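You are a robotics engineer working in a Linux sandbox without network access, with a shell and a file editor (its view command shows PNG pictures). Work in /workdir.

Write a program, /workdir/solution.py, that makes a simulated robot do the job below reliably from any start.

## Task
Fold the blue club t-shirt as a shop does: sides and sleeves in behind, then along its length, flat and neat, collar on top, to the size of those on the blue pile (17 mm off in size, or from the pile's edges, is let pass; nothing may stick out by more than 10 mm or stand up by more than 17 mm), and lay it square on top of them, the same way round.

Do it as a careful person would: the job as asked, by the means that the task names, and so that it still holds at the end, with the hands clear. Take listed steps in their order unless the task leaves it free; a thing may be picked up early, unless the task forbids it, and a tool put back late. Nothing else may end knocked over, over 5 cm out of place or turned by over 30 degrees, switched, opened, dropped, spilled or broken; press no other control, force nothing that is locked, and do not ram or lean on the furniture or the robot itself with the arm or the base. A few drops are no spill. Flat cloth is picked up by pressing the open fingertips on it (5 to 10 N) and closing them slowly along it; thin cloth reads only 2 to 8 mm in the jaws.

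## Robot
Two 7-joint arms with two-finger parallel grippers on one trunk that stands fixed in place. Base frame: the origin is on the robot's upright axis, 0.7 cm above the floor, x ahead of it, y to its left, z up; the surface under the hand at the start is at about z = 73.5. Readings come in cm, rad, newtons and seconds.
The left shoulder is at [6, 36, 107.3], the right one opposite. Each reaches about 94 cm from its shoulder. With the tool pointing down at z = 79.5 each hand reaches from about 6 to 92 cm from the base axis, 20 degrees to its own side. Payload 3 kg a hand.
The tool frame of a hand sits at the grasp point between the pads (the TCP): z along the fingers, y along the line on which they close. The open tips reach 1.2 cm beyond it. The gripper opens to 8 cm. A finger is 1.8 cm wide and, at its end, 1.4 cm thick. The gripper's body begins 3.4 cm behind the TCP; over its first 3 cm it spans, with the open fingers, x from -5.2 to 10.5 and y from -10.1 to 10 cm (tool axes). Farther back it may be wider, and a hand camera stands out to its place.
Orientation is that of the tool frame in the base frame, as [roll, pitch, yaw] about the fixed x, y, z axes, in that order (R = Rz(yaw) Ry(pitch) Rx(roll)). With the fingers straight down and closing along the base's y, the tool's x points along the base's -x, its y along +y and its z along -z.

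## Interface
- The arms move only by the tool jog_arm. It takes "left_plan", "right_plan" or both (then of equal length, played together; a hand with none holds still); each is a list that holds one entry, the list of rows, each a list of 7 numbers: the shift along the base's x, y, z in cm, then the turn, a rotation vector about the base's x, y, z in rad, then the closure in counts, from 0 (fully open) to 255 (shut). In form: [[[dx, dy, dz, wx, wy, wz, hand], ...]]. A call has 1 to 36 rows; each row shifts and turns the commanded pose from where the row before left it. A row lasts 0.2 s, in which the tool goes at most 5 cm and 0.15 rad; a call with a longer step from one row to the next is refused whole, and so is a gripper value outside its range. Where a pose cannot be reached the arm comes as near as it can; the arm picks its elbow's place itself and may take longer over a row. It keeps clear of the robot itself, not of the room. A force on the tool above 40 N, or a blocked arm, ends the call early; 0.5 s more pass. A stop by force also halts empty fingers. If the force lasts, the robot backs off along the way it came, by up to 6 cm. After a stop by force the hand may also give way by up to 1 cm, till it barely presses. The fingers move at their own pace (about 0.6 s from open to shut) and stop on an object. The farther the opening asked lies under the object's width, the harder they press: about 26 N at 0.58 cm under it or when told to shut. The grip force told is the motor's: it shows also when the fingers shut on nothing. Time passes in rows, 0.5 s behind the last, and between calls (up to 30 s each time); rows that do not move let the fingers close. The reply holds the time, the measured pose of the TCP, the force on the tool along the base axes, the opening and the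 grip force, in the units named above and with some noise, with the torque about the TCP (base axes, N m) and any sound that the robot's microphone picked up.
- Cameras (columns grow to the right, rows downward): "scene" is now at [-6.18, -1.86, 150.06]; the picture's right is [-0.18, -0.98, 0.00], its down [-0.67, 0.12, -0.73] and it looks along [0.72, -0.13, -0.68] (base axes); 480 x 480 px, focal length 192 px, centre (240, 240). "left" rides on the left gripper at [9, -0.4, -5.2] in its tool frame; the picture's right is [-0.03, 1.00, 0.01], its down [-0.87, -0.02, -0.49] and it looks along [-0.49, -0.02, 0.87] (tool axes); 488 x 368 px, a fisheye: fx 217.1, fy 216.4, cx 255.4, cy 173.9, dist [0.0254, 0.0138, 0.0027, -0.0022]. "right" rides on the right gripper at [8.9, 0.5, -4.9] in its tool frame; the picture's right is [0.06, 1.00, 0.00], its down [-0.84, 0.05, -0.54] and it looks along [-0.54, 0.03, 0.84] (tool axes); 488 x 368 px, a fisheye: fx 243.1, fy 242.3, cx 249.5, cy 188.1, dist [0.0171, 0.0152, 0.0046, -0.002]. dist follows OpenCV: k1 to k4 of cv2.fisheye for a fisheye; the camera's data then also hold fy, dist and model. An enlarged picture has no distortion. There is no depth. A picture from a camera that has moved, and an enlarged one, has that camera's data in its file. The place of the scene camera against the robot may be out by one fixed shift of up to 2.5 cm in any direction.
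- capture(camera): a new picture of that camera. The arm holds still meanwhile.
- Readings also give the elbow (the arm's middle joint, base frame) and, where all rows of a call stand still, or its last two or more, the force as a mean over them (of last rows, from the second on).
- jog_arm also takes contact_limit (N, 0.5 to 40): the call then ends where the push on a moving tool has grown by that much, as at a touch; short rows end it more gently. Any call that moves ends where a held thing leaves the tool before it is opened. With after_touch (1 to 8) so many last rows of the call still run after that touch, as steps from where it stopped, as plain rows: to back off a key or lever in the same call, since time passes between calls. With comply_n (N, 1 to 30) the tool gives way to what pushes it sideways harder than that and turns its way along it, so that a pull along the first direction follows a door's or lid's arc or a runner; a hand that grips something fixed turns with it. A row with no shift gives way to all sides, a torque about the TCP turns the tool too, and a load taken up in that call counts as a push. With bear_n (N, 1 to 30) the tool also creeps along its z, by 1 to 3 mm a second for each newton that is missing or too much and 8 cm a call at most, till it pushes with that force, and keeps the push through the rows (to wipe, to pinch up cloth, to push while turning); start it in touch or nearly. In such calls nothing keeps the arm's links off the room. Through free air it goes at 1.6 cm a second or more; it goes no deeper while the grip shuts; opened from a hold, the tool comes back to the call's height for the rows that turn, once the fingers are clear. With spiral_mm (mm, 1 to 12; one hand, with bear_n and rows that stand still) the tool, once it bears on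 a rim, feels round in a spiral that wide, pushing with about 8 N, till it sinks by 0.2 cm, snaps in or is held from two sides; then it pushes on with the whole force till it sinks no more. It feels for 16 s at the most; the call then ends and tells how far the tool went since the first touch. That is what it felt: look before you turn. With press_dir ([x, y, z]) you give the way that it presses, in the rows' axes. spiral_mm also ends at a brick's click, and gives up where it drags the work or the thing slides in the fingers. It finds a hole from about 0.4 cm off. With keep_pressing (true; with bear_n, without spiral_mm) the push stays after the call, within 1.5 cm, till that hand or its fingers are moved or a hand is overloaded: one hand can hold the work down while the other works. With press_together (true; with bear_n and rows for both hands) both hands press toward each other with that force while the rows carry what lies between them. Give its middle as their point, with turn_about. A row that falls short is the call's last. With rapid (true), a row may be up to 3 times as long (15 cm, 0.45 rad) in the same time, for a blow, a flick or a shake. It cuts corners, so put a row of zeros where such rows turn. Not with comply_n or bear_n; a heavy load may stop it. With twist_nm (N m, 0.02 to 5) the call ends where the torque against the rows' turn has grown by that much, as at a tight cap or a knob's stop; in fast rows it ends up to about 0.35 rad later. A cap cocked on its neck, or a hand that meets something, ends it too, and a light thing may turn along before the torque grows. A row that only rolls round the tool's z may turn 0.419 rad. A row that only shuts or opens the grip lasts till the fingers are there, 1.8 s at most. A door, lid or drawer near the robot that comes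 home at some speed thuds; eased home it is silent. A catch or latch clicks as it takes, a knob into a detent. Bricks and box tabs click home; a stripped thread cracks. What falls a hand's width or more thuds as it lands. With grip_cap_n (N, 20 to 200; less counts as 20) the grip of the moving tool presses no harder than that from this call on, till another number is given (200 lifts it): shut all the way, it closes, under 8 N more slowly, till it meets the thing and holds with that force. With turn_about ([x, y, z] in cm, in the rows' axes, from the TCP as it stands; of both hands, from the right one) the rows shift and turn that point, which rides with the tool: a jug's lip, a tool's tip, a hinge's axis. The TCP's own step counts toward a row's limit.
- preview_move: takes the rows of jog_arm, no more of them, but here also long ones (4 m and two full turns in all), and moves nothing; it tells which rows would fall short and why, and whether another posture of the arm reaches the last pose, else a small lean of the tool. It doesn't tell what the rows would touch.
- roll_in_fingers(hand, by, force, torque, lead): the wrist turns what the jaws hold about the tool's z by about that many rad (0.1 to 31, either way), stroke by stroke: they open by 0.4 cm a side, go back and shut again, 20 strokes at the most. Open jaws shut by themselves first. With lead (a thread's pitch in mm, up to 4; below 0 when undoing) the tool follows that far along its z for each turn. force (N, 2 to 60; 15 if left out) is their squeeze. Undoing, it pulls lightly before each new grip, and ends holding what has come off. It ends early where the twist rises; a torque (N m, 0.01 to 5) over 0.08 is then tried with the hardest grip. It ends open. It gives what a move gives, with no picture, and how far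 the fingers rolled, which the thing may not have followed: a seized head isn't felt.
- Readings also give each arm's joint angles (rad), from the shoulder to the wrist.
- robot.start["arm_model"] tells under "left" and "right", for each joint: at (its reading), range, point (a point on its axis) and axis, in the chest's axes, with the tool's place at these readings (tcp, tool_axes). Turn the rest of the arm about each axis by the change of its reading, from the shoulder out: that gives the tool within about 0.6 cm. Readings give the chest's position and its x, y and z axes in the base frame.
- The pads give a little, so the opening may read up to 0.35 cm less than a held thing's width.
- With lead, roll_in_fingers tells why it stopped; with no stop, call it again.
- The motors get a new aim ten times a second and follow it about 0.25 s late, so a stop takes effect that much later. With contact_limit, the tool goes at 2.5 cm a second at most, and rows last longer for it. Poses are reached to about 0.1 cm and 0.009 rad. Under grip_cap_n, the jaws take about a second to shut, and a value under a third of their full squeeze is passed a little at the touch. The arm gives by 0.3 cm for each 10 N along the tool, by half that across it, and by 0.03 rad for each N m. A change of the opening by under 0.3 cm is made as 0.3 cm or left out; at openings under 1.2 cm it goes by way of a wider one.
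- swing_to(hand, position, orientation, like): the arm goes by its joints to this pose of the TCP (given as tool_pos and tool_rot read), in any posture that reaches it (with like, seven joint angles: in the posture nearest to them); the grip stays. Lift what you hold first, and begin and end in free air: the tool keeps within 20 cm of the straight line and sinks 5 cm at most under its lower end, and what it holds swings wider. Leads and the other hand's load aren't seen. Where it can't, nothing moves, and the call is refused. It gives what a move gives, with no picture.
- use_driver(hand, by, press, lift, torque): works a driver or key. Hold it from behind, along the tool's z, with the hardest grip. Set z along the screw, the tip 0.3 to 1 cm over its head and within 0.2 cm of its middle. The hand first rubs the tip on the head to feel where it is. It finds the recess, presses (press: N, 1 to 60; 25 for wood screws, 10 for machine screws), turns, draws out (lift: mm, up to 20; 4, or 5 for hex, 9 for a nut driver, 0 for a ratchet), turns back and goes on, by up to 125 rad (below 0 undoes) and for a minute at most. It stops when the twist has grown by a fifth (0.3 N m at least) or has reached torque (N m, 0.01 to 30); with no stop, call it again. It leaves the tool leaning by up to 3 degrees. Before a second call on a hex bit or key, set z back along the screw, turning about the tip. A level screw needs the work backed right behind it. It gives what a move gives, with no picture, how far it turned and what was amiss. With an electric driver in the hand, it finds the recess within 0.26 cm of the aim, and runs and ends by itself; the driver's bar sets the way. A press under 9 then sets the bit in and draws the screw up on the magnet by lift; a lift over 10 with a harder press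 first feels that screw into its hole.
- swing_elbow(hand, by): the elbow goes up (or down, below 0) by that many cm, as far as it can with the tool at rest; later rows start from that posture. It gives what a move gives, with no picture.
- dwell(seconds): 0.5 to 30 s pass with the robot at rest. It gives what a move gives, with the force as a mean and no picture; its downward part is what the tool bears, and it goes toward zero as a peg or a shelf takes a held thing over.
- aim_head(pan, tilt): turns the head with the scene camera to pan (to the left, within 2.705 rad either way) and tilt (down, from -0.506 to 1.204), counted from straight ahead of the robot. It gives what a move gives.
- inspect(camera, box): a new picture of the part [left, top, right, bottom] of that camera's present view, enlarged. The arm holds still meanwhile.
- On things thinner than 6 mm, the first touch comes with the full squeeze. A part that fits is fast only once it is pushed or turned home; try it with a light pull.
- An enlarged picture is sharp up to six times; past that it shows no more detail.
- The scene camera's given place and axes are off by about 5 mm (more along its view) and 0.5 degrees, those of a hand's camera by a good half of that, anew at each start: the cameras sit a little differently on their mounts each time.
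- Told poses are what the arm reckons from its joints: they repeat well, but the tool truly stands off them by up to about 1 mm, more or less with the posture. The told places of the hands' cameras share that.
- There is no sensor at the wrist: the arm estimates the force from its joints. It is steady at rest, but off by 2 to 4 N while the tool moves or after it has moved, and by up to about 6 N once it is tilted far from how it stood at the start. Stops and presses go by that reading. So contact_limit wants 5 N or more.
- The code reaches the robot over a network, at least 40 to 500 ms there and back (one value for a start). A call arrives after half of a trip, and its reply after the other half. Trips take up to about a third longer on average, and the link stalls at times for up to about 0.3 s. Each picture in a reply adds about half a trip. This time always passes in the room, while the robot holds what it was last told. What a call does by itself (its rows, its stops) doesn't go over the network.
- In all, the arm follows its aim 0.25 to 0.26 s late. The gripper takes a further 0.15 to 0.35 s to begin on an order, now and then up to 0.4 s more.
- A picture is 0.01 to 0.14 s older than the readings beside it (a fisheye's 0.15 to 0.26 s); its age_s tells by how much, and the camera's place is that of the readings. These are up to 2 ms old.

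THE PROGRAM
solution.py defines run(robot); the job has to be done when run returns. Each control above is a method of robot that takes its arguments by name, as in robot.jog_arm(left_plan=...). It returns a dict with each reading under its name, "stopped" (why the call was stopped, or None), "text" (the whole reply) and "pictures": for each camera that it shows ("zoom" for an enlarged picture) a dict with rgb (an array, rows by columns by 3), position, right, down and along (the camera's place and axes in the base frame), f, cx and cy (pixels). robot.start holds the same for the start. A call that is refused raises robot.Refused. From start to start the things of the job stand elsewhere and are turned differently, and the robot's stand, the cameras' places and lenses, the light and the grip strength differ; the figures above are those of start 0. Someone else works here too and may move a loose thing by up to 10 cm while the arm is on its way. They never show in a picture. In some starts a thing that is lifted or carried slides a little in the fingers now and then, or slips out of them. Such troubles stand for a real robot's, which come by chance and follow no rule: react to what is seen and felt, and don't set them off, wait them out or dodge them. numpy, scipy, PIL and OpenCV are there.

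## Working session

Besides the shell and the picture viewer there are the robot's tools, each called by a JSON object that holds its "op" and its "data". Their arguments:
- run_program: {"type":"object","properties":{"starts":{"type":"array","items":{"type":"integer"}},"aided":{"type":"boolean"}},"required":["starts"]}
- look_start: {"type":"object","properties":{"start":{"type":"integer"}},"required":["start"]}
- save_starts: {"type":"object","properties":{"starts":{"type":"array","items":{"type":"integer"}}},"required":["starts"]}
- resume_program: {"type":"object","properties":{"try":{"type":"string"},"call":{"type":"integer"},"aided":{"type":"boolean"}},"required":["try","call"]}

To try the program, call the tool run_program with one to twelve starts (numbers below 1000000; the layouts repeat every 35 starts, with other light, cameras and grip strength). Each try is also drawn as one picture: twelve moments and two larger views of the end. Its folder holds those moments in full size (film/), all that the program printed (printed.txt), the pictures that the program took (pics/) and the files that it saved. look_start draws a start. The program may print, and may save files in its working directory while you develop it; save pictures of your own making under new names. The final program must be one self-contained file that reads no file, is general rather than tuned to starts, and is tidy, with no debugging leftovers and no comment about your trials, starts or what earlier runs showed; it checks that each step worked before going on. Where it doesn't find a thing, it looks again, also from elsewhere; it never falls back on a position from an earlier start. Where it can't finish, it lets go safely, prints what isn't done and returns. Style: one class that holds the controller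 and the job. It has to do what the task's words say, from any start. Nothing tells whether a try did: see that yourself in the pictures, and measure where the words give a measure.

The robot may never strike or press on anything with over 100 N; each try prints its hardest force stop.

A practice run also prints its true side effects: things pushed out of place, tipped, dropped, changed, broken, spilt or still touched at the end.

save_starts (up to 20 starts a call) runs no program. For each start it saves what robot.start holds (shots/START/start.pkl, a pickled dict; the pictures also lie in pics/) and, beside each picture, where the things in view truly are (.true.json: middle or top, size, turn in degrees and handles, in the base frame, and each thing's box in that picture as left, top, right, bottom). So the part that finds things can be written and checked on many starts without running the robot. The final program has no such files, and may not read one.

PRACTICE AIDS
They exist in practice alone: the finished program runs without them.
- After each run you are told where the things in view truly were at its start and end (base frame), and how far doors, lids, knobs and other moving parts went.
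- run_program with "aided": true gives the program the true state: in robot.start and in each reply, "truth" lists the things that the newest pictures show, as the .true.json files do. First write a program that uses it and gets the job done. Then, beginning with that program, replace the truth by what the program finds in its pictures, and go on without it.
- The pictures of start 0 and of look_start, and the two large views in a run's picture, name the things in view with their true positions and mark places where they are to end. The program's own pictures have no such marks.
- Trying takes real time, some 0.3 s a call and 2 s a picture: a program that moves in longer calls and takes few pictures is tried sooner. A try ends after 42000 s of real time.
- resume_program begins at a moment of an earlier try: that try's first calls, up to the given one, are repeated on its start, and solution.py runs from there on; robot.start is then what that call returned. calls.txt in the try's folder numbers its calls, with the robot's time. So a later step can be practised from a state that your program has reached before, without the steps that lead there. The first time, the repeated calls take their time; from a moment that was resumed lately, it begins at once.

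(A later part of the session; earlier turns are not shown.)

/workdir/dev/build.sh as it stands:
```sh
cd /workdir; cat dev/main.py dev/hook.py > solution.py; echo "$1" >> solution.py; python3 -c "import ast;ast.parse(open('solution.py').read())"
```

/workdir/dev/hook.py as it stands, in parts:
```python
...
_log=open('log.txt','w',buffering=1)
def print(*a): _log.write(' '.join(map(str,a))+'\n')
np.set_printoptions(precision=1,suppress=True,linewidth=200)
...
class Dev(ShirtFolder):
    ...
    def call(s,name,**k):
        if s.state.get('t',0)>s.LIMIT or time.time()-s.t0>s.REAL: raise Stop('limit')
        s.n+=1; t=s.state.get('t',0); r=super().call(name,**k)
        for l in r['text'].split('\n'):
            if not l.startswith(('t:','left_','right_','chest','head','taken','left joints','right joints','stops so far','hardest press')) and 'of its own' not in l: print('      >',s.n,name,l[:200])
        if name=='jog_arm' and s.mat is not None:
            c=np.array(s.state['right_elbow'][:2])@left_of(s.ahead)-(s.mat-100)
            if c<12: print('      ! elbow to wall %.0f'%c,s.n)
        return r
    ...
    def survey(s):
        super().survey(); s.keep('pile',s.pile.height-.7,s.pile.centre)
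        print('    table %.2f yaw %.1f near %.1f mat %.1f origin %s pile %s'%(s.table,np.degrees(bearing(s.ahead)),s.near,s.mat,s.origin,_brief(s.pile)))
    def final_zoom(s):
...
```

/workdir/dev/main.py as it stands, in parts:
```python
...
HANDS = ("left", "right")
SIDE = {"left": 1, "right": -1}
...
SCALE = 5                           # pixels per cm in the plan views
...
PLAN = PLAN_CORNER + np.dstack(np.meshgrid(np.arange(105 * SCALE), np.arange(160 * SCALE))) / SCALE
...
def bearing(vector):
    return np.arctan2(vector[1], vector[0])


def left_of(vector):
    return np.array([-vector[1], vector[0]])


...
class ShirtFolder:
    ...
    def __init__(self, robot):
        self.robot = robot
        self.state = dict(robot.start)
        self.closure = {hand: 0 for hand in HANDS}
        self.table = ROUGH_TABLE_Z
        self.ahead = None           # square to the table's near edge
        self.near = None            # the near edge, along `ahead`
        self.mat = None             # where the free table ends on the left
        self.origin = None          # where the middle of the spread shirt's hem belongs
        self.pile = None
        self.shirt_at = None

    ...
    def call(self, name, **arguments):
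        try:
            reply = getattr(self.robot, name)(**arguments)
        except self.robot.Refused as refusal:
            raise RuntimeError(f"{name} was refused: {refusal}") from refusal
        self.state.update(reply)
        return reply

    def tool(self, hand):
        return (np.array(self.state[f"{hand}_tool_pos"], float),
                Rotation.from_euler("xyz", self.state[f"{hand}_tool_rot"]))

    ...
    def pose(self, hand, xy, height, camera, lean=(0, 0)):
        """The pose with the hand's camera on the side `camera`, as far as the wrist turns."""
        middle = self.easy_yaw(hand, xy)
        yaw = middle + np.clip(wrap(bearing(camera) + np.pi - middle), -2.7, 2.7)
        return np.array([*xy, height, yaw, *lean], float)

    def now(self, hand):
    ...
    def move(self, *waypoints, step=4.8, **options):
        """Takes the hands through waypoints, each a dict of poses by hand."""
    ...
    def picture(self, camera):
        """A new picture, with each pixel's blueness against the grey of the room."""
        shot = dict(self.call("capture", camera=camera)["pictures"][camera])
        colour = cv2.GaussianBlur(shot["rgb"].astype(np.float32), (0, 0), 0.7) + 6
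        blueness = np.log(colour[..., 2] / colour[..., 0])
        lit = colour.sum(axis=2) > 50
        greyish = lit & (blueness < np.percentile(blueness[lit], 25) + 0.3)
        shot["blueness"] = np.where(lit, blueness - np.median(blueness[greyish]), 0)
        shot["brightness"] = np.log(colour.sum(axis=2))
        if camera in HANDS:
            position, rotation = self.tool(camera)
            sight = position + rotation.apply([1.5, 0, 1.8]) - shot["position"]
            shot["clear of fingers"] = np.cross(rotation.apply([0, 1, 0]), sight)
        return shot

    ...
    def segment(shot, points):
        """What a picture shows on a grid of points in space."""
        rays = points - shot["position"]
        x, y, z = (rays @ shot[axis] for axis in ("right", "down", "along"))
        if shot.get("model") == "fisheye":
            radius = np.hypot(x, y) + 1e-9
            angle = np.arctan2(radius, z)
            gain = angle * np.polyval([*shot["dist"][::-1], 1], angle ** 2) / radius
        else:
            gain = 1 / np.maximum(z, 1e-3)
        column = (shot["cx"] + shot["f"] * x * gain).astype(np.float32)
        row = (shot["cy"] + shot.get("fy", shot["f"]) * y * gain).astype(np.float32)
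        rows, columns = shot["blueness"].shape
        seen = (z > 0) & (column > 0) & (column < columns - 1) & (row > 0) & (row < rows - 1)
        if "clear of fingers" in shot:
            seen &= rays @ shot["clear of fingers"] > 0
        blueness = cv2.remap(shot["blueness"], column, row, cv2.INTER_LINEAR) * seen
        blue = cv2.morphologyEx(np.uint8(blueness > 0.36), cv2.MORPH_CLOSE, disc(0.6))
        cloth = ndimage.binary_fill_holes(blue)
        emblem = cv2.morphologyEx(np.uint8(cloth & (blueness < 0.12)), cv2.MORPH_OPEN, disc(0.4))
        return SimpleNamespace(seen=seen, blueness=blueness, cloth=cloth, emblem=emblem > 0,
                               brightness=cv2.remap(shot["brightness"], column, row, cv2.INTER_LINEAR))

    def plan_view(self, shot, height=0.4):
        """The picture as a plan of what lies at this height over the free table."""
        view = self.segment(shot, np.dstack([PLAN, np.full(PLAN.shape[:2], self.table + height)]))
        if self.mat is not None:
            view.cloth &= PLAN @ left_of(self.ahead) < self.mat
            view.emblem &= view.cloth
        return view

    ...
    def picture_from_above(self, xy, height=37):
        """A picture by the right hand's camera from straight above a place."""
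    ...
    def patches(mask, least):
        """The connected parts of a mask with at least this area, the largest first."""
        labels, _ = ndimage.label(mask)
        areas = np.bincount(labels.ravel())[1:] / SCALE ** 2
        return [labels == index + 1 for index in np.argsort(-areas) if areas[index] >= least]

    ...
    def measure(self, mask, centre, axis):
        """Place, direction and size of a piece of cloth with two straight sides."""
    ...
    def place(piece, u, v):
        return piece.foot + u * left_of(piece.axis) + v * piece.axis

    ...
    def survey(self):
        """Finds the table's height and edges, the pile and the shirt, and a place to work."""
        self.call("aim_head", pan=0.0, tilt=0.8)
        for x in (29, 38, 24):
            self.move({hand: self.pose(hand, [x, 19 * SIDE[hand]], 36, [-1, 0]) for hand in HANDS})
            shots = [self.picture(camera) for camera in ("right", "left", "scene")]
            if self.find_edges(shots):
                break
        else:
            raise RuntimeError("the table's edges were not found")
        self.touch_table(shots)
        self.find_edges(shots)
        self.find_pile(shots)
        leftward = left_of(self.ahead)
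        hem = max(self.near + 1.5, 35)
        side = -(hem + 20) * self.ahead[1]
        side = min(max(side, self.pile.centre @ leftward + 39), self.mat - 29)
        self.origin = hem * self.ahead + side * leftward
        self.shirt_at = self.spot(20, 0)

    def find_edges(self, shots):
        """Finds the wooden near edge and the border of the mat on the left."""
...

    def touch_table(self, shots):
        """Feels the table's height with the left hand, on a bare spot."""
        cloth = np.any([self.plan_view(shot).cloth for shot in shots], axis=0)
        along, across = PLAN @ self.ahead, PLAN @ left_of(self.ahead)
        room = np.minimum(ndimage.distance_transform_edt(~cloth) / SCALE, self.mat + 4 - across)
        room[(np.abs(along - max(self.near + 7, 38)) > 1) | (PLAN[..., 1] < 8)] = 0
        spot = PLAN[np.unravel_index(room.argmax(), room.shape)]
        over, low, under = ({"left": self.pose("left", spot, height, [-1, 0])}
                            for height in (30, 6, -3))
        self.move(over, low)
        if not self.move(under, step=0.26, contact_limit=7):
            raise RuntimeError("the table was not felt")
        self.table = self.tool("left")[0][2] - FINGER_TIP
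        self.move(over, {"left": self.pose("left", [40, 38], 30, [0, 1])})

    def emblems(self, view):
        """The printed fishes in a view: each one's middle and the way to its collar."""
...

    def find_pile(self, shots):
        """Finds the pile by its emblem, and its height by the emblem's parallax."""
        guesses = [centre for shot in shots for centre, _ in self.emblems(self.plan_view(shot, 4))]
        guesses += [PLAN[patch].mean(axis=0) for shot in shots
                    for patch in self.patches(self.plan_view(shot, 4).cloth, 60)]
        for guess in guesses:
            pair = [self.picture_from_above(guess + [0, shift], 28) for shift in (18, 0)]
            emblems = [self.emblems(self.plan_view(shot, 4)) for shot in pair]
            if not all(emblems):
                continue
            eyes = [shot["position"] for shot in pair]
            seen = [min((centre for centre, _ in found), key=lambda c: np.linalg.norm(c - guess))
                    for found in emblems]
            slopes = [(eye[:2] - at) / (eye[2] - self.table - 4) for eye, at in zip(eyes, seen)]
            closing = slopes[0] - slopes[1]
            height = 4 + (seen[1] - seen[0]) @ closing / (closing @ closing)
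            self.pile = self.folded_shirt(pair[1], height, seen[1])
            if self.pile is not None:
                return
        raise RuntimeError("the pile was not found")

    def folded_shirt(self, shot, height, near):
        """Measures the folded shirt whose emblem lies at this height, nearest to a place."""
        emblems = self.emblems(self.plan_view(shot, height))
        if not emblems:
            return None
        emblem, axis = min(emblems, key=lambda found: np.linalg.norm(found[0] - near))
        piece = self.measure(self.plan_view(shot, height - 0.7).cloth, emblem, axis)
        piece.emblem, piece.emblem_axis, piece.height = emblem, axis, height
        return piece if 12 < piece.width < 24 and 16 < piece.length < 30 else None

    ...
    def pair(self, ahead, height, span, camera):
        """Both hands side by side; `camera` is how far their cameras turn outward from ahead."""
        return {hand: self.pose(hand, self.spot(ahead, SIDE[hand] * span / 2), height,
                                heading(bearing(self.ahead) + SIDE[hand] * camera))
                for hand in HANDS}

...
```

View /tmp/m.png

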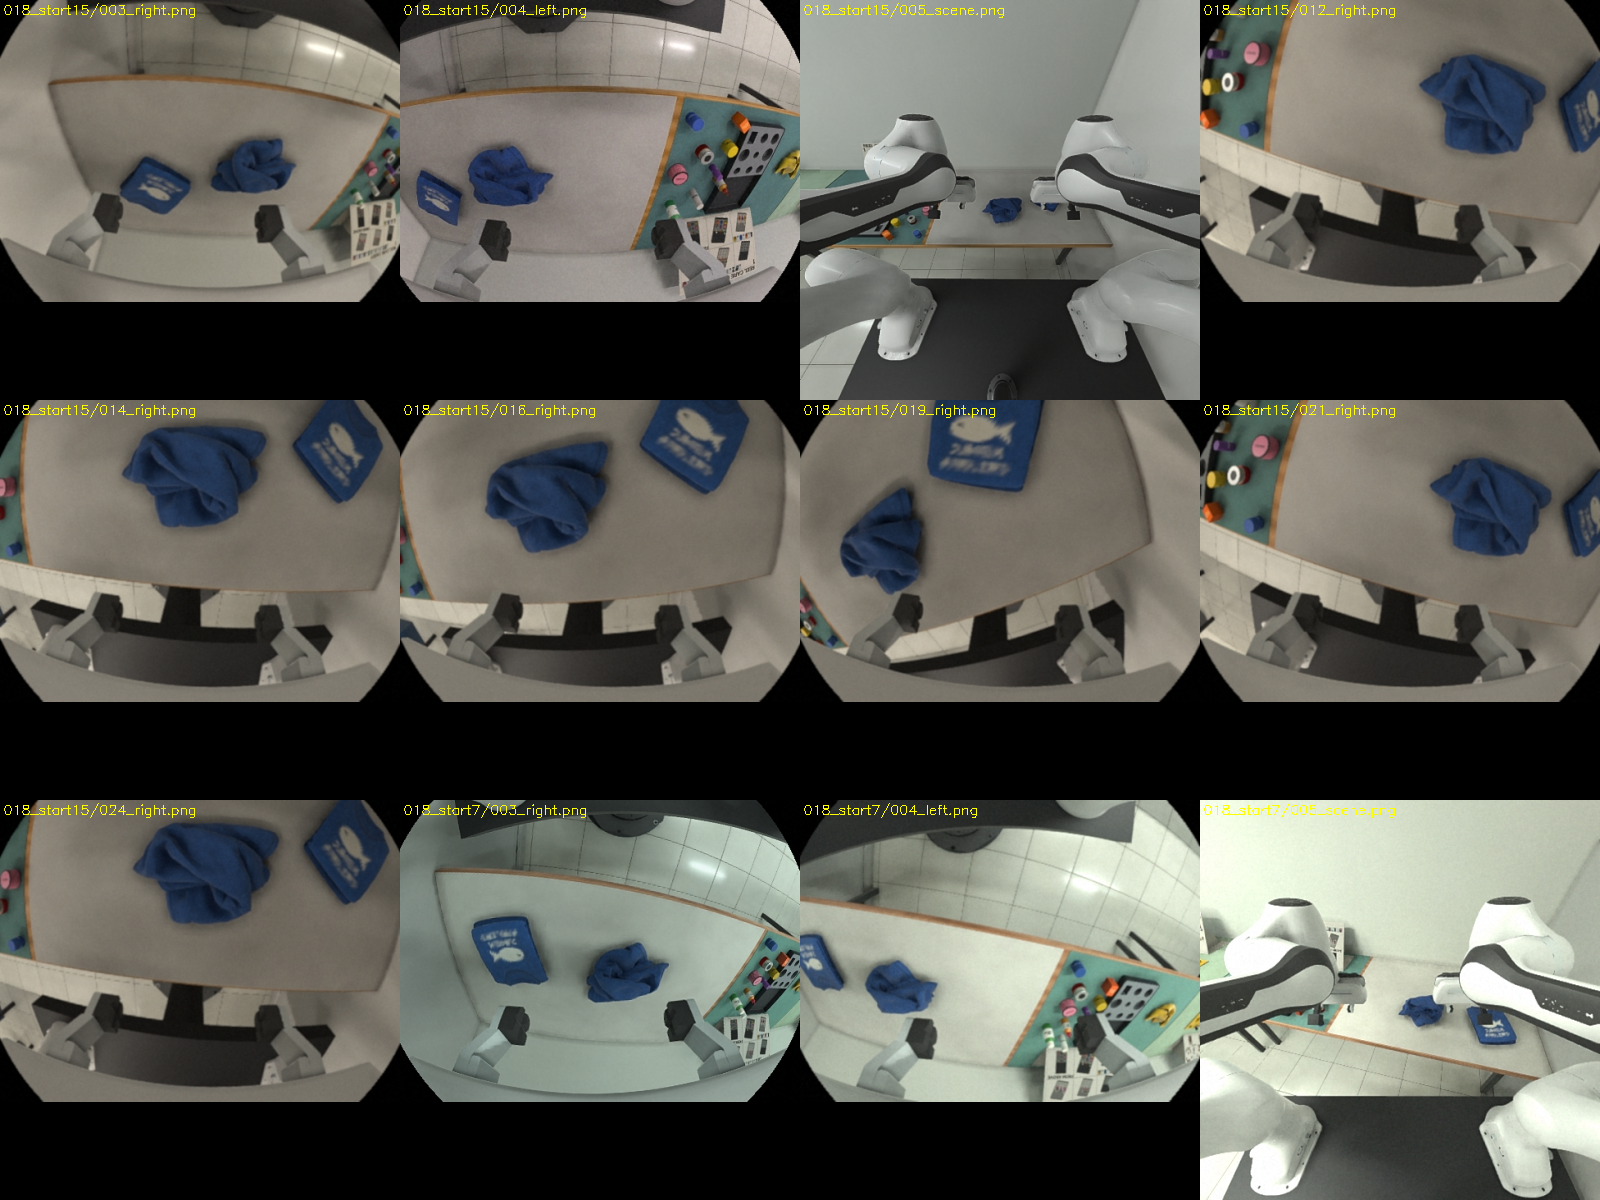

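```bash
cd /workdir && cat > /tmp/p.py <<'EOF'
import re
s=open('dev/main.py').read()
def rep(a,b,n=1):
    global s
    assert s.count(a)>=1,a
    s=s.replace(a,b) if n==0 else s.replace(a,b,n)
def between(a,b,new):
    global s
    i=s.index(a); j=s.index(b,i); s=s[:i]+new+s[j:]
def save(): open('dev/main.py','w').write(s)
EOF
cp /tmp/p.py dev/p.py
cat > /tmp/e.py <<'EOF'
exec(open('dev/p.py').read())
between('''        if camera in HANDS:
            position, rotation = self.tool(camera)''','''        return shot''','''        if camera in HANDS:
            shot["gripper"] = (*self.tool(camera), self.state[f"{camera}_gripper_width"])
''')
between('''        if "clear of fingers" in shot:''','''        blueness = cv2.remap''','''        if "gripper" in shot:
            position, rotation, opening = shot["gripper"]
            eye, ways = rotation.inv().apply(shot["position"] - position), rays @ rotation.as_matrix()
            at_fingers = eye + ways * (eye[0] - 1) / np.maximum(-ways[..., :1], 1e-3)
            in_gap = np.abs(at_fingers[..., 1]) < 0.4 * opening - 0.5
            seen &= at_fingers[..., 2] > np.where(in_gap, -1.2, 1.6)
''')
between('''        self.call("aim_head", pan=0.0, tilt=0.8)''','''            if self.find_edges(shots):''','''        self.call("aim_head", pan=0.0, tilt=0.8)
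        for x, lean in ((47, -0.25), (47, -0.5), (58, -0.35)):
            self.move({hand: self.pose(hand, [x, 23 * SIDE[hand]], 33, [-1, 0], [lean, 0])
                       for hand in HANDS})
            shots = [self.picture(camera) for camera in ("right", "left", "scene")]
''')
rep('''        self.find_edges(shots)
        self.find_pile(shots)
''','''        self.find_edges(shots)
        self.find_wall(shots[0])
        self.find_pile(shots)
''')
rep('''        self.mat = None             # where the free table ends on the left
''','''        self.mat = None             # where the free table ends on the left
        self.wall = None            # and on the right
''')
rep('''    def touch_table(self, shots):''','''    def find_wall(self, shot):
        """Finds the dark seam between the table and the wall on the right."""
        across, along = np.meshgrid(np.arange(-92, -42, 1 / SCALE), self.near + np.arange(3, 55, 0.4))
        points = along[..., None] * self.ahead + across[..., None] * left_of(self.ahead)
        view = self.segment(shot, np.dstack([points, np.full(along.shape, self.table)]))
        bare = ndimage.binary_erosion(view.seen & ~view.cloth, np.ones((1, 6 * SCALE)))
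        seam = ndimage.gaussian_filter1d(view.brightness, 2.5, axis=1, order=2)
        self.wall = across[0, np.argmax([np.median(line[shown]) if shown.sum() > 40 else 0
                                         for line, shown in zip(seam.T, bare.T)])]

    def touch_table(self, shots):''')
rep('''{"left": self.pose("left", [40, 38], 30, [0, 1])})''','''{"left": self.pose("left", [42, 48], 30, [0, 1])})''')
between('''        guesses = [centre for shot in shots''','''            slopes = ''','''        views = [self.plan_view(shot, 4) for shot in shots]
        guesses = [centre for view in views for centre, _ in self.emblems(view)]
        guesses += sorted((PLAN[patch].mean(axis=0) for view in views
                           for patch in self.patches(view.cloth, 40)), key=lambda place: place[1])
        for guess in guesses:
            eyes, seen = [], []
            for shift, height in ((0, 36), (18, 28), (0, 28)):
                shot = self.picture_from_above(guess + [0, shift], height)
                emblem = self.emblem_near(shot, 4, guess)
                if emblem is None:
                    break
                guess = emblem[0]
                eyes, seen = eyes[-1:] + [shot["position"]], seen[-1:] + [guess]
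            if emblem is None:
                continue
''')
rep('''self.folded_shirt(pair[1], height, seen[1])''','''self.folded_shirt(shot, height, guess)''')
between('''        emblems = self.emblems(self.plan_view(shot, height))
        if not emblems:''','''        piece = self.measure(''','''        found = self.emblem_near(shot, height, near)
        if found is None:
            return None
        emblem, axis = found
''')
rep('''    def find_pile(self, shots):''','''    def emblem_near(self, shot, height, place):
        return min(self.emblems(self.plan_view(shot, height)), default=None,
                   key=lambda emblem: np.linalg.norm(emblem[0] - place))

    def find_pile(self, shots):''')
save()
h=open('dev/hook.py').read()
i=h.index("        if name=='jog_arm' and s.mat"); j=h.index("        return r\n",i)
h=h[:i]+'''        if name in('jog_arm','swing_elbow'):
            c=99 if s.wall is None else np.array(s.state['right_elbow'][:2])@left_of(s.ahead)-s.wall
            _arm.write('%d %s t%.1f wall %.0f '%(s.n,name[:5],s.state['t'],c)+' | '.join('%s e%s q%s'%(s.now(h),np.array(s.state[h+'_elbow']).round(),np.array(s.state[h+'_joint angles'])) for h in HANDS)+'\\n')
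            if c<11: print('      ! elbow to wall %.0f'%c,s.n)
'''+h[j:]
h=h.replace("def print(*a)","_arm=open('arm.txt','w',buffering=1)\ndef print(*a)").replace("mat %.1f origin %s pile %s'%(s.table,np.degrees(bearing(s.ahead)),s.near,s.mat,","mat %.1f wall %.1f origin %s pile %s'%(s.table,np.degrees(bearing(s.ahead)),s.near,s.mat,s.wall,")
open('dev/hook.py','w').write(h)
EOF
python3 /tmp/e.py && sh dev/build.sh "Dev.REAL=1500"
```

```text
(no output)
```

{"op": "run_program", "data": {"starts": [15,7,10], "aided": true}}

```text
start 15: the program ran to its end; ended at 367 s after 188 calls; force stops 1, the hardest at 40 N; side effects: club tee is still touched; picture: runs/019_start15/film.png
truly, at the start (base frame, cm): blue club t-shirt middle [57.1, -1.8, 77.1], its own corners (two of the hem, then the upper outer ends) [[58.8, -2.7, 74.6], [56.4, 3.5, 74.6], [54.8, 7.4, 75.0], [62.4, -10.1, 74.6]], the middle of its top edge [59.0, 9.6, 74.6], 24% lying open; folded club t-shirt middle [69.3, -31.5, 77.5]; folded club t-shirt middle [68.5, -31.7, 75.5]; pink leader spool middle [54.3, 46.6, 76.4], turned -91.0 degrees; green cleaner bottle middle [68.9, 49.1, 79.1], turned -149.0 degrees; blue washer tub middle [37.7, 45.9, 76.5], turned -68.0 degrees; red spare spool middle [47.4, 52.8, 76.4], turned -111.0 degrees; white swab tube middle [63.7, 56.0, 78.1], turned -60.0 degrees
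truly, at the end (base frame, cm): blue club t-shirt middle [51.5, 22.4, 102.5], its own corners (two of the hem, then the upper outer ends) [[52.0, 15.8, 102.7], [51.2, 19.0, 127.3], [43.3, 21.1, 95.6], [57.3, 17.2, 82.0]], the middle of its top edge [48.1, 27.3, 87.7], 13% lying open; blue washer tub middle [37.7, 45.9, 76.5], turned -68.0 degrees; red spare spool middle [47.4, 52.8, 76.4], turned -111.0 degrees; pink leader spool middle [54.3, 46.6, 76.4], turned -91.0 degrees; yellow grease jar middle [45.2, 61.2, 76.5], turned -84.0 degrees; orange bearing carton middle [36.7, 61.5, 76.6], turned -36.0 degrees; purple wax stick middle [53.3, 59.2, 77.3], turned -140.0 degrees; white swab tube middle [63.7, 56.0, 78.1], turned -60.0 degrees; amber oil dropper middle [57.9, 63.4, 78.7], turned -143.0 degrees; green cleaner bottle middle [68.9, 49.1, 79.1], turned -149.0 degrees

start 7: the program ran to its end; ended at 255 s after 128 calls; force stops 0; side effects: club tee is still touched; picture: runs/019_start7/film.png
truly, at the start (base frame, cm): blue club t-shirt middle [59.1, -12.7, 76.4], its own corners (two of the hem, then the upper outer ends) [[60.8, -13.5, 74.0], [57.8, -7.5, 74.0], [55.9, -3.8, 74.4], [65.2, -20.5, 73.9]], the middle of its top edge [59.8, -1.2, 74.0], 24% lying open; folded club t-shirt middle [49.3, -43.8, 76.8]; folded club t-shirt middle [48.8, -44.4, 74.8]; green cleaner bottle middle [77.6, 36.2, 78.4], turned -78.0 degrees; pink leader spool middle [65.9, 41.3, 75.7], turned -61.0 degrees; blue washer tub middle [50.0, 40.5, 75.8], turned -68.0 degrees; red spare spool middle [59.0, 43.4, 75.7], turned -57.0 degrees; amber oil dropper middle [74.8, 42.4, 78.1], turned -105.0 degrees; purple wax stick middle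 [69.1, 48.8, 76.6], turned -118.0 degrees
truly, at the end (base frame, cm): blue club t-shirt middle [57.1, 17.4, 89.9], its own corners (two of the hem, then the upper outer ends) [[57.3, 20.2, 115.9], [55.3, 23.8, 88.5], [64.2, 23.3, 74.0], [54.5, 20.6, 84.1]], the middle of its top edge [52.8, 11.1, 75.0], 14% lying open

start 10: the program ran to its end; ended at 321 s after 145 calls; force stops 0; side effects: club tee is still touched; picture: runs/019_start10/film.png
truly, at the start (base frame, cm): blue club t-shirt middle [64.6, -6.9, 76.8], its own corners (two of the hem, then the upper outer ends) [[66.5, -6.6, 74.3], [60.6, -3.5, 74.3], [56.8, -1.6, 74.7], [74.1, -9.7, 74.3]], the middle of its top edge [58.5, 2.8, 74.4], 24% lying open; folded club t-shirt middle [68.4, -42.3, 77.2]; folded club t-shirt middle [67.9, -42.9, 75.2]; green cleaner bottle middle [62.2, 38.6, 78.8], turned -67.0 degrees; pink leader spool middle [49.2, 35.0, 76.1], turned -59.0 degrees; blue washer tub middle [42.0, 30.0, 76.2], turned -51.0 degrees; red spare spool middle [41.5, 36.8, 76.1], turned -55.0 degrees; amber oil dropper middle [58.8, 48.9, 78.4], turned -94.0 degrees; purple wax stick middle [47.4, 44.6, 77.0], turned -89.0 degrees; white swab tube middle [67.1, 49.8, 77.8], turned -119.0 degrees
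truly, at the end (base frame, cm): blue club t-shirt middle [50.4, 14.7, 94.0], its own corners (two of the hem, then the upper outer ends) [[47.7, 16.5, 74.4], [54.9, 9.6, 75.5], [49.8, 21.8, 100.2], [48.0, 20.7, 86.3]], the middle of its top edge [48.1, 20.0, 111.9], 13% lying open; blue washer tub middle [42.0, 30.0, 76.2], turned -51.0 degrees; pink leader spool middle [49.2, 35.0, 76.1], turned -59.0 degrees
```

```bash
cd /workdir && cat > dev/logs.sh <<'EOF'
cd /workdir; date; n=$(ls -d runs/* | tail -1 | cut -c6-8); for d in runs/${n}_*; do echo == $d; grep -v "changed by as much\|    truth" $d/log.txt | cut -c1-${1:-200}; done
EOF
sh dev/logs.sh
```

```text
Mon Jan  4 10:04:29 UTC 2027
== runs/019_start10
survey n0 t0 real0
    table 74.23 yaw 12.2 near 36.7 mat 16.5 wall -92.0 origin [40.  -4.1] pile c[ 68.4 -42.6] a2.9 L21.7 W18.2 h3.50 e[ 66.9 -41.9] ea2.9
    look 18 c[66.6 -8.1] a-19.5 L24.0 W17.6 area 355 hem/sh/flat 0 0 0 open 0.24 top 7.3
pick_from_heap n18 t32 real20
    pinch 24 diff 0.08 r [ 76.7 -10.4   1.5] lean0.00 F-0 w0.36 dt 8.7
draw_out n24 t42 real39 right
    pinch 30  l [59.4  3.5  1.7] lean0.00 F2 w0.74 dt 10.7
    hang [np.float64(25.8), np.float64(27.8)] emblem 0 span 37.9
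draw_out n34 t67 real248 right
    pinch 40  l [64.9  4.   1.7] lean0.01 F3 w0.29 dt 6.4
    hang [np.float64(27.4), np.float64(30.4)] emblem 0 span 38.0
    look 49 c[68.2  1.2] a11.7 L29.2 W31.3 area 969 hem/sh/flat 1 0 0 open 0.62 top 4.5
lay_by_hem n49 t98 real475
    pinch 54 diff 0.04 l [53.7 11.8  1.6] lean0.00 F4 w0.43 r [ 59.1 -13.5   1.6] lean0.00 F3 w0.29 dt 15.1
    hang [np.float64(30.0), np.float64(31.4)] emblem 26 span 25.9
      > 61 swing_elbow left hand out of reach, approached as far as the arm can: row 1
    look 64 c[60.5  0.8] a14.9 L43.0 W32.0 area 1436 hem/sh/flat 1 1 0 open 0.92 top 3.0
lay_by_shoulders n64 t136 real624
    pinch 69 diff 0.11 l [73.1 18.9  1.5] lean0.00 F3 w0.24 r [80.5 -8.5  1.5] lean0.06 F3 w0.29 dt 12.6
    look 75 c[65.1  1.7] a16.0 L43.5 W31.7 area 1401 hem/sh/flat 1 1 0 open 0.92 top 3.0
lay_by_shoulders n75 t170 real785
    pinch 82 diff 0.04 l [77.7 19.9  9.9] lean0.00 F1 w2.76 r [85.4 -7.2 10.1] lean0.38 F2 w2.81 dt 14.4
Spreading goes on after a setback: the pinch caught no cloth.
    look 86 c[65.2  1.7] a15.6 L43.7 W31.6 area 1398 hem/sh/flat 1 1 1 open 0.92 top 2.9
    pile 88 c[ 68.4 -42.6] a2.9 L21.7 W18.2 h3.50 e[ 66.9 -41.9] ea2.9
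    look 90 c[65.3  1.7] a15.4 L43.8 W31.5 area 1398 hem/sh/flat 1 1 1 open 0.92 top 2.9
fold_side n90 t198 real848 left 9.1 8.7
    pinch 96 diff 0.08 l [66.5 24.4  1.6] lean0.00 F4 w0.19 r [40.7 10.5  1.6] lean0.01 F3 w0.26 dt 8.9
    look 102 c[66.5  0. ] a12.2 L42.1 W21.3 area 913 hem/sh/flat 0 0 0 open 0.6 top 4.6
Starting over: a side fold came out crooked.
let_go n102 t230 real941
    look 107 c[66.5  0.1] a12.9 L41.9 W21.2 area 913 hem/sh/flat 0 0 0 open 0.6 top 4.6
pick_from_heap n107 t238 real947
    pinch 113 diff 0.04 l [83.1 13.5  2. ] lean0.12 F2 w0.22 dt 8.6
draw_out n113 t251 real979 left
    pinch 119  r [50.7 -4.2  1.5] lean0.01 F2 w0.38 dt 10.9
    hang [np.float64(20.0), np.float64(25.4)] emblem 0 span 37.6
draw_out n123 t278 real1211 left
    pinch 129  r [45.2 -2.4  1.7] lean0.01 F2 w0.24 dt 5.8
    hang [np.float64(20.2), np.float64(31.4)] emblem 0 span 36.3
draw_out n133 t298 real1350 right
    pinch 139  l [61.8  6.4  1.5] lean0.00 F2 w0.29 dt 6.5
    hang [np.float64(22.8), np.float64(31.2)] emblem 31 span 38.2
draw_out n143 t320 real1508 left
STOP limit
end n143 t320 real1508
== runs/019_start15
survey n0 t0 real0
      > 7 jog_arm stopped in row 16 (left hand): the force on the tool passed its limit at 40 N (the readings are from after the stop); the commanded pose is now the measured one
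    table 74.57 yaw 0.0 near 33.4 mat 41.0 wall -59.4 origin [35.   7.8] pile c[ 69.5 -31.2] a-31.1 L22.2 W18.4 h3.07 e[ 68.6 -29.8] ea-31.7
      > 16 swing_elbow left hand out of reach, approached as far as the arm can: row 1
    look 19 c[56.1 -1.2] a7.5 L18.6 W21.4 area 358 hem/sh/flat 0 0 0 open 0.24 top 7.2
pick_from_heap n19 t27 real18
    pinch 25 diff 0.07 r [ 64.2 -11.5   1.9] lean0.00 F3 w0.35 dt 6.5
draw_out n25 t34 real38 right
    pinch 31  l [54.5  9.9  1.4] lean0.00 F-3 w0.35 dt 5.4
    hang [np.float64(34.2), np.float64(36.0)] emblem 0 span 37.2
    look 40 c[63.6  6.7] a3.7 L33.0 W31.5 area 1049 hem/sh/flat 1 0 0 open 0.67 top 3.8
lay_by_hem n40 t61 real260
    pinch 45 diff 0.08 l [46.6 18.3  1.4] lean0.00 F3 w0.22 r [51.3 -6.9  1.7] lean0.00 F2 w0.26 dt 14.2
    hang [np.float64(33.6), np.float64(36.8)] emblem 29 span 25.8
    look 52 c[58.4  8.2] a1.7 L43.9 W31.6 area 1398 hem/sh/flat 1 1 1 open 0.9 top 3.5
    pile 54 c[ 69.6 -31. ] a-31.3 L22.1 W18.4 h3.07 e[ 68.7 -29.6] ea-31.3
    look 56 c[58.2  8.1] a1.7 L43.5 W31.6 area 1395 hem/sh/flat 1 1 0 open 0.9 top 3.5
Starting over: the shirt no longer lies flat.
let_go n56 t97 real375
    look 61 c[58.3  8.3] a1.5 L43.3 W31.6 area 1392 hem/sh/flat 1 1 0 open 0.9 top 3.5
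lay_by_shoulders n61 t106 real380
    pinch 68 diff 0.16 l [75.5 22.9  9.7] lean0.01 F-1 w2.79 r [75.7 -5.3 10.2] lean0.01 F0 w2.75 dt 14.4
Spreading goes on after a setback: the pinch caught no cloth.
    look 72 c[58.2  8.2] a1.7 L43.5 W31.6 area 1388 hem/sh/flat 1 1 0 open 0.9 top 3.4
lay_by_shoulders n72 t126 real455
    pinch 77 diff 0.08 l [75.3 22.7  1.4] lean0.00 F1 w0.15 r [74.8 -5.4  1.5] lean0.00 F1 w0.20 dt 12.7
    look 85 c[59.9  7.8] a3.2 L43.6 W31.4 area 1373 hem/sh/flat 1 1 1 open 0.91 top 2.3
    pile 87 c[ 69.6 -31. ] a-30.9 L22.2 W18.5 h3.07 e[ 68.7 -29.5] ea-31.1
    look 89 c[59.9  7.8] a3.3 L43.5 W31.4 area 1376 hem/sh/flat 1 1 1 open 0.91 top 2.3
fold_side n89 t162 real605 left 9.25 8.85
    pinch 95 diff 0.11 l [64.8 27.4  1.5] lean0.00 F4 w0.18 r [39.  22.   1.4] lean0.00 F5 w0.13 dt 7.7
    look 101 c[60.8  6.9] a-3.8 L40.8 W21.8 area 882 hem/sh/flat 0 0 0 open 0.59 top 3.0
Starting over: a side fold came out crooked.
let_go n101 t192 real693
    look 106 c[61.2  6.8] a-3.1 L41.1 W21.8 area 885 hem/sh/flat 0 0 0 open 0.59 top 3.0
pick_from_heap n106 t201 real699
    pinch 112 diff 0.04 r [40.1 16.1  1.8] lean0.00 F2 w0.42 dt 15.0
draw_out n112 t218 real755 right
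    pinch 118  l [60.   4.5  1.7] lean0.00 F5 w0.20 dt 5.3
    hang [np.float64(20.0), np.float64(38.4)] emblem 0 span 33.8
draw_out n122 t238 real898 right
    pinch 128  l [56.5 11.4  1.4] lean0.01 F3 w0.26 dt 4.9
    hang [np.float64(29.8), np.float64(39.4)] emblem 0 span 38.1
draw_out n132 t255 real998 left
    pinch 138  r [49.  -4.9  1.7] lean0.00 F2 w0.18 dt 4.7
    hang [np.float64(30.2), np.float64(36.2)] emblem 0 span 38.0
    look 147 c[57.2  8.7] a4.5 L28.3 W31.6 area 934 hem/sh/flat 1 0 0 open 0.62 top 4.9
lay_by_hem n147 t282 real1160
    pinch 154 diff 0.04 l [47.8 17.2  9.7] lean0.00 F-2 w3.06 r [42.  -2.8 10. ] lean0.00 F2 w2.99 dt 18.7
Spreading goes on after a setback: the pinch caught no cloth.
    look 158 c[57.9  9.6] a-2.3 L27.7 W31.6 area 923 hem/sh/flat 1 0 0 open 0.62 top 4.9
lay_by_hem n158 t309 real1243
    pinch 165 diff 0.03 l [47.7 16.4  9.6] lean0.00 F-2 w2.99 r [42.  -1.8 10.2] lean0.00 F0 w2.99 dt 17.8
Spreading goes on after a setback: the pinch caught no cloth.
    look 169 c[57.9 10.1] a-4.6 L27.9 W30.9 area 918 hem/sh/flat 0 0 0 open 0.61 top 4.9
pick_from_heap n169 t336 real1310
    pinch 175 diff 0.04 r [ 73.  -11.2   1.8] lean0.01 F2 w0.37 dt 7.0
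draw_out n175 t344 real1334 right
    pinch 181  l [43.3 12.9  1.5] lean0.00 F2 w0.24 dt 5.4
    hang [np.float64(23.8), np.float64(28.0)] emblem 0 span 38.2
draw_out n185 t363 real1489 right
STOP limit
end n186 t366 real1511
== runs/019_start7
survey n0 t0 real0
      ! elbow to wall 11 9
      > 10 swing_elbow right hand out of reach, approached as far as the arm can: row 1
      ! elbow to wall 11 10
    table 73.88 yaw -13.5 near 35.6 mat 45.5 wall -54.6 origin [39.2  4.3] pile c[ 49.4 -43.7] a4.1 L21.9 W18.4 h3.32 e[ 47.9 -43. ] ea3.9
    look 19 c[ 60.4 -14. ] a-48.2 L23.7 W17.6 area 360 hem/sh/flat 0 0 0 open 0.24 top 7.3
pick_from_heap n19 t30 real20
    pinch 25 diff 0.05 r [57.  -0.4  1.9] lean0.00 F3 w0.41 dt 11.5
draw_out n25 t43 real44 right
    pinch 31  l [59.3 -7.7  1.5] lean0.00 F3 w0.31 dt 6.2
    hang [np.float64(20.0), np.float64(30.2)] emblem 0 span 30.4
draw_out n35 t64 real254 right
    pinch 41  l [58.4 -7.2  1.6] lean0.00 F3 w0.39 dt 6.3
    hang [np.float64(20.0), np.float64(29.6)] emblem 0 span 30.5
draw_out n45 t85 real452 left
    pinch 51  r [54.2 -2.4  1.6] lean0.00 F1 w0.27 dt 5.2
    hang [np.float64(20.0), np.float64(32.0)] emblem 0 span 38.0
draw_out n55 t104 real593 right
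    pinch 61  l [45.2  6.7  1.6] lean0.00 F2 w0.22 dt 6.2
    hang [np.float64(20.6), np.float64(33.4)] emblem 0 span 38.2
draw_out n65 t124 real720 right
    pinch 71  l [50.2  8.2  1.7] lean0.00 F1 w0.22 dt 5.9
    hang [np.float64(25.2), np.float64(32.2)] emblem 0 span 38.1
draw_out n75 t145 real842 left
    pinch 81  r [46.9 -6.1  1.7] lean0.00 F3 w0.27 dt 6.1
    hang [np.float64(27.4), np.float64(31.2)] emblem 0 span 38.2
    look 90 c[67.  -0.5] a-25.3 L26.6 W32.0 area 812 hem/sh/flat 0 0 0 open 0.53 top 5.5
pick_from_heap n90 t177 real979
    pinch 96 diff 0.09 l [79.1 16.   1.5] lean0.00 F0 w0.29 dt 9.0
draw_out n96 t190 real1015 left
    pinch 102  r [53.4 -3.3  1.6] lean0.01 F0 w0.27 dt 8.3
    hang [np.float64(25.8), np.float64(27.2)] emblem 0 span 38.2
draw_out n106 t213 real1230 left
    pinch 112  r [51.9 -2.9  1.6] lean0.00 F2 w0.36 dt 6.7
    hang [np.float64(24.2), np.float64(26.0)] emblem 0 span 38.2
draw_out n116 t234 real1371 right
    pinch 122  l [53.8  1.7  1.6] lean0.00 F2 w0.34 dt 7.7
    hang [np.float64(24.0), np.float64(27.6)] emblem 0 span 36.1
draw_out n126 t254 real1503 left
STOP limit
end n126 t254 real1503
```

```bash
cd /workdir && python3 dev/view.py 6 320 runs/019_start7/v*.pkl
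```

```text
(no output)
```

View /tmp/m.png

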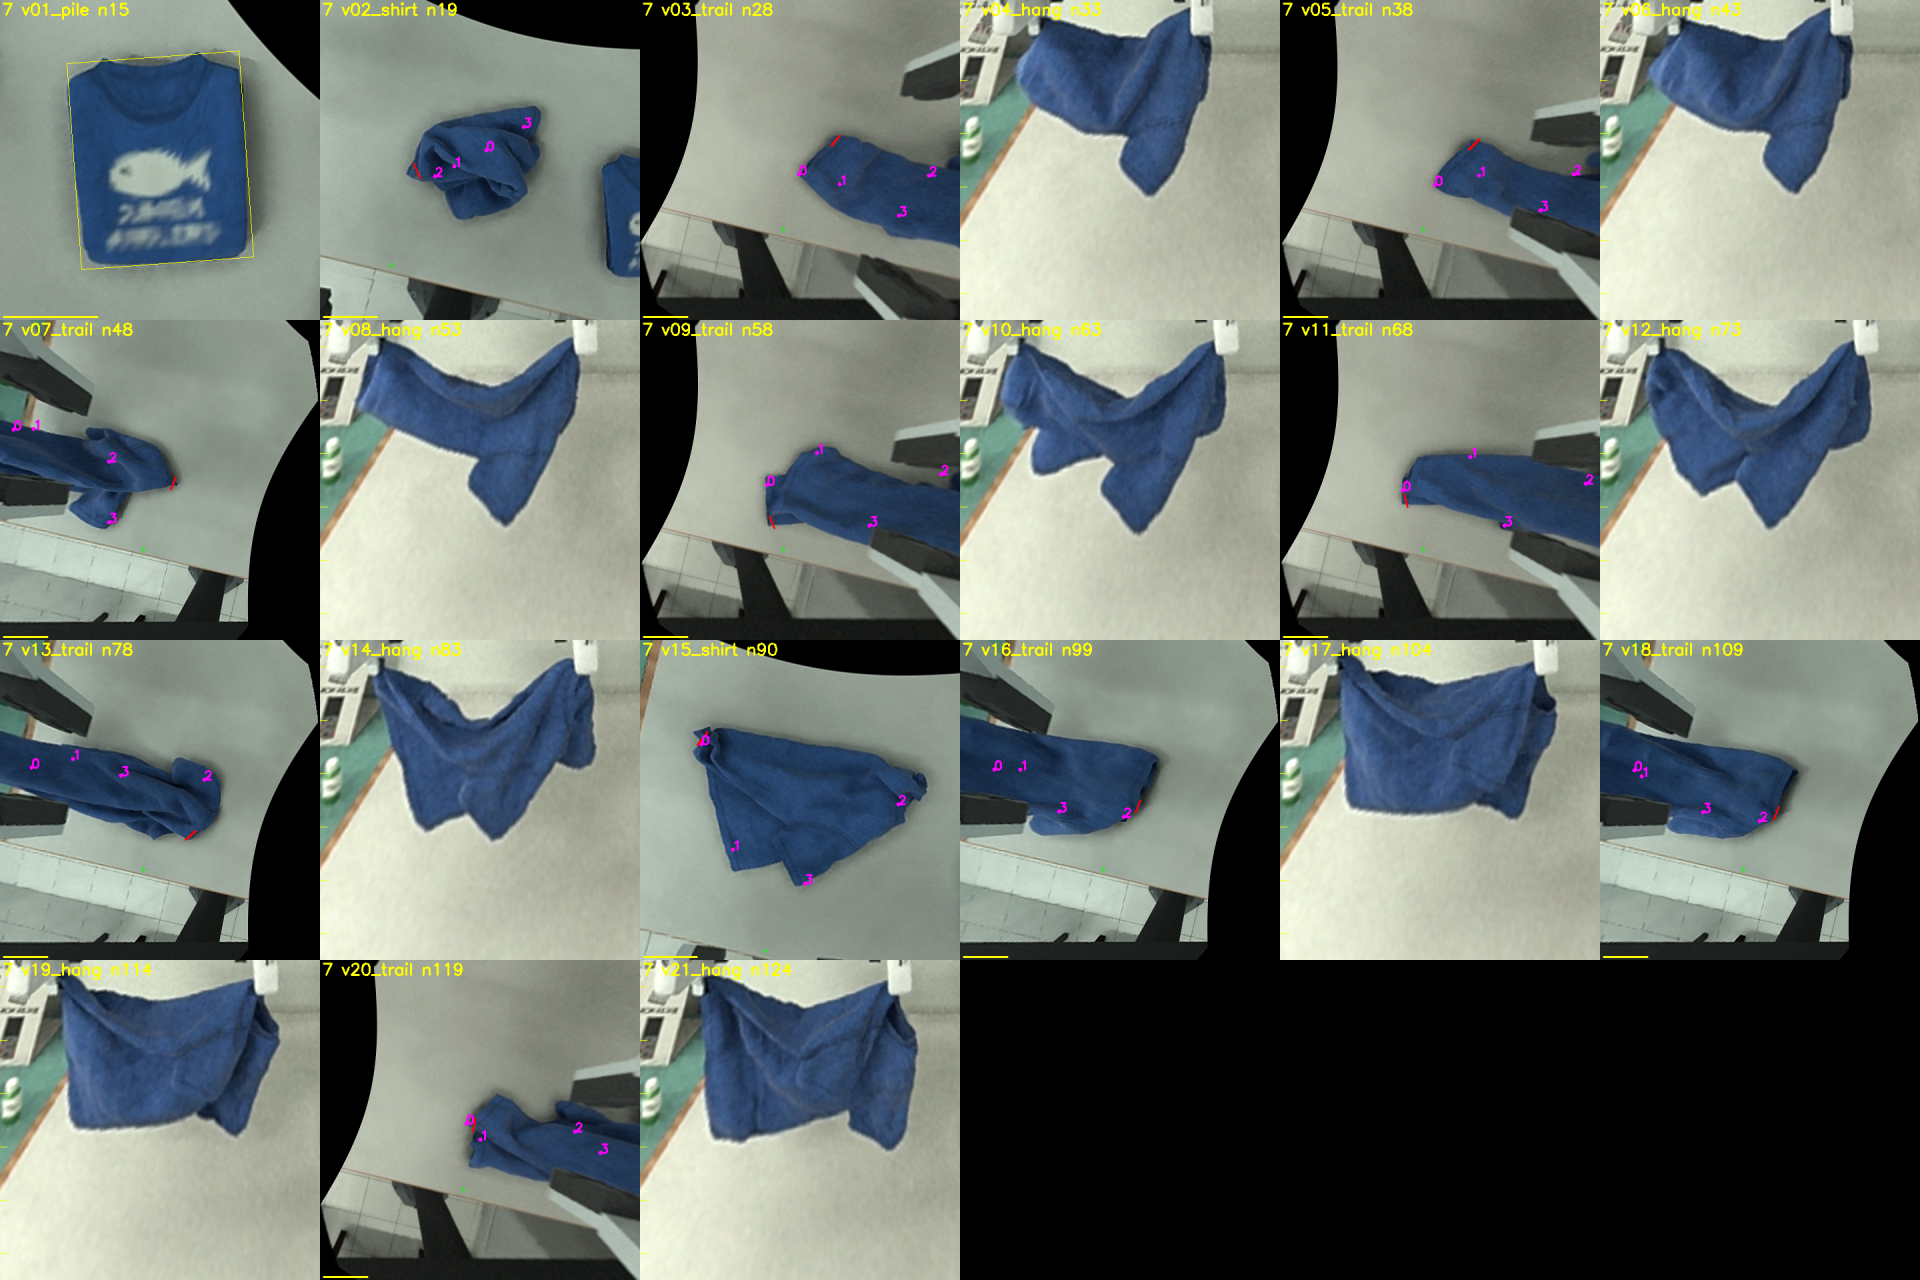

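```bash
cd /workdir && python3 dev/view.py 6 320 $(ls runs/019_start10/v*.pkl | head -14 | grep -v "v11\|v12") $(ls runs/019_start15/v*.pkl | grep -v "v06\|v07\|v08\|v11\|v12"| head -18)
```

```text
(no output)
```

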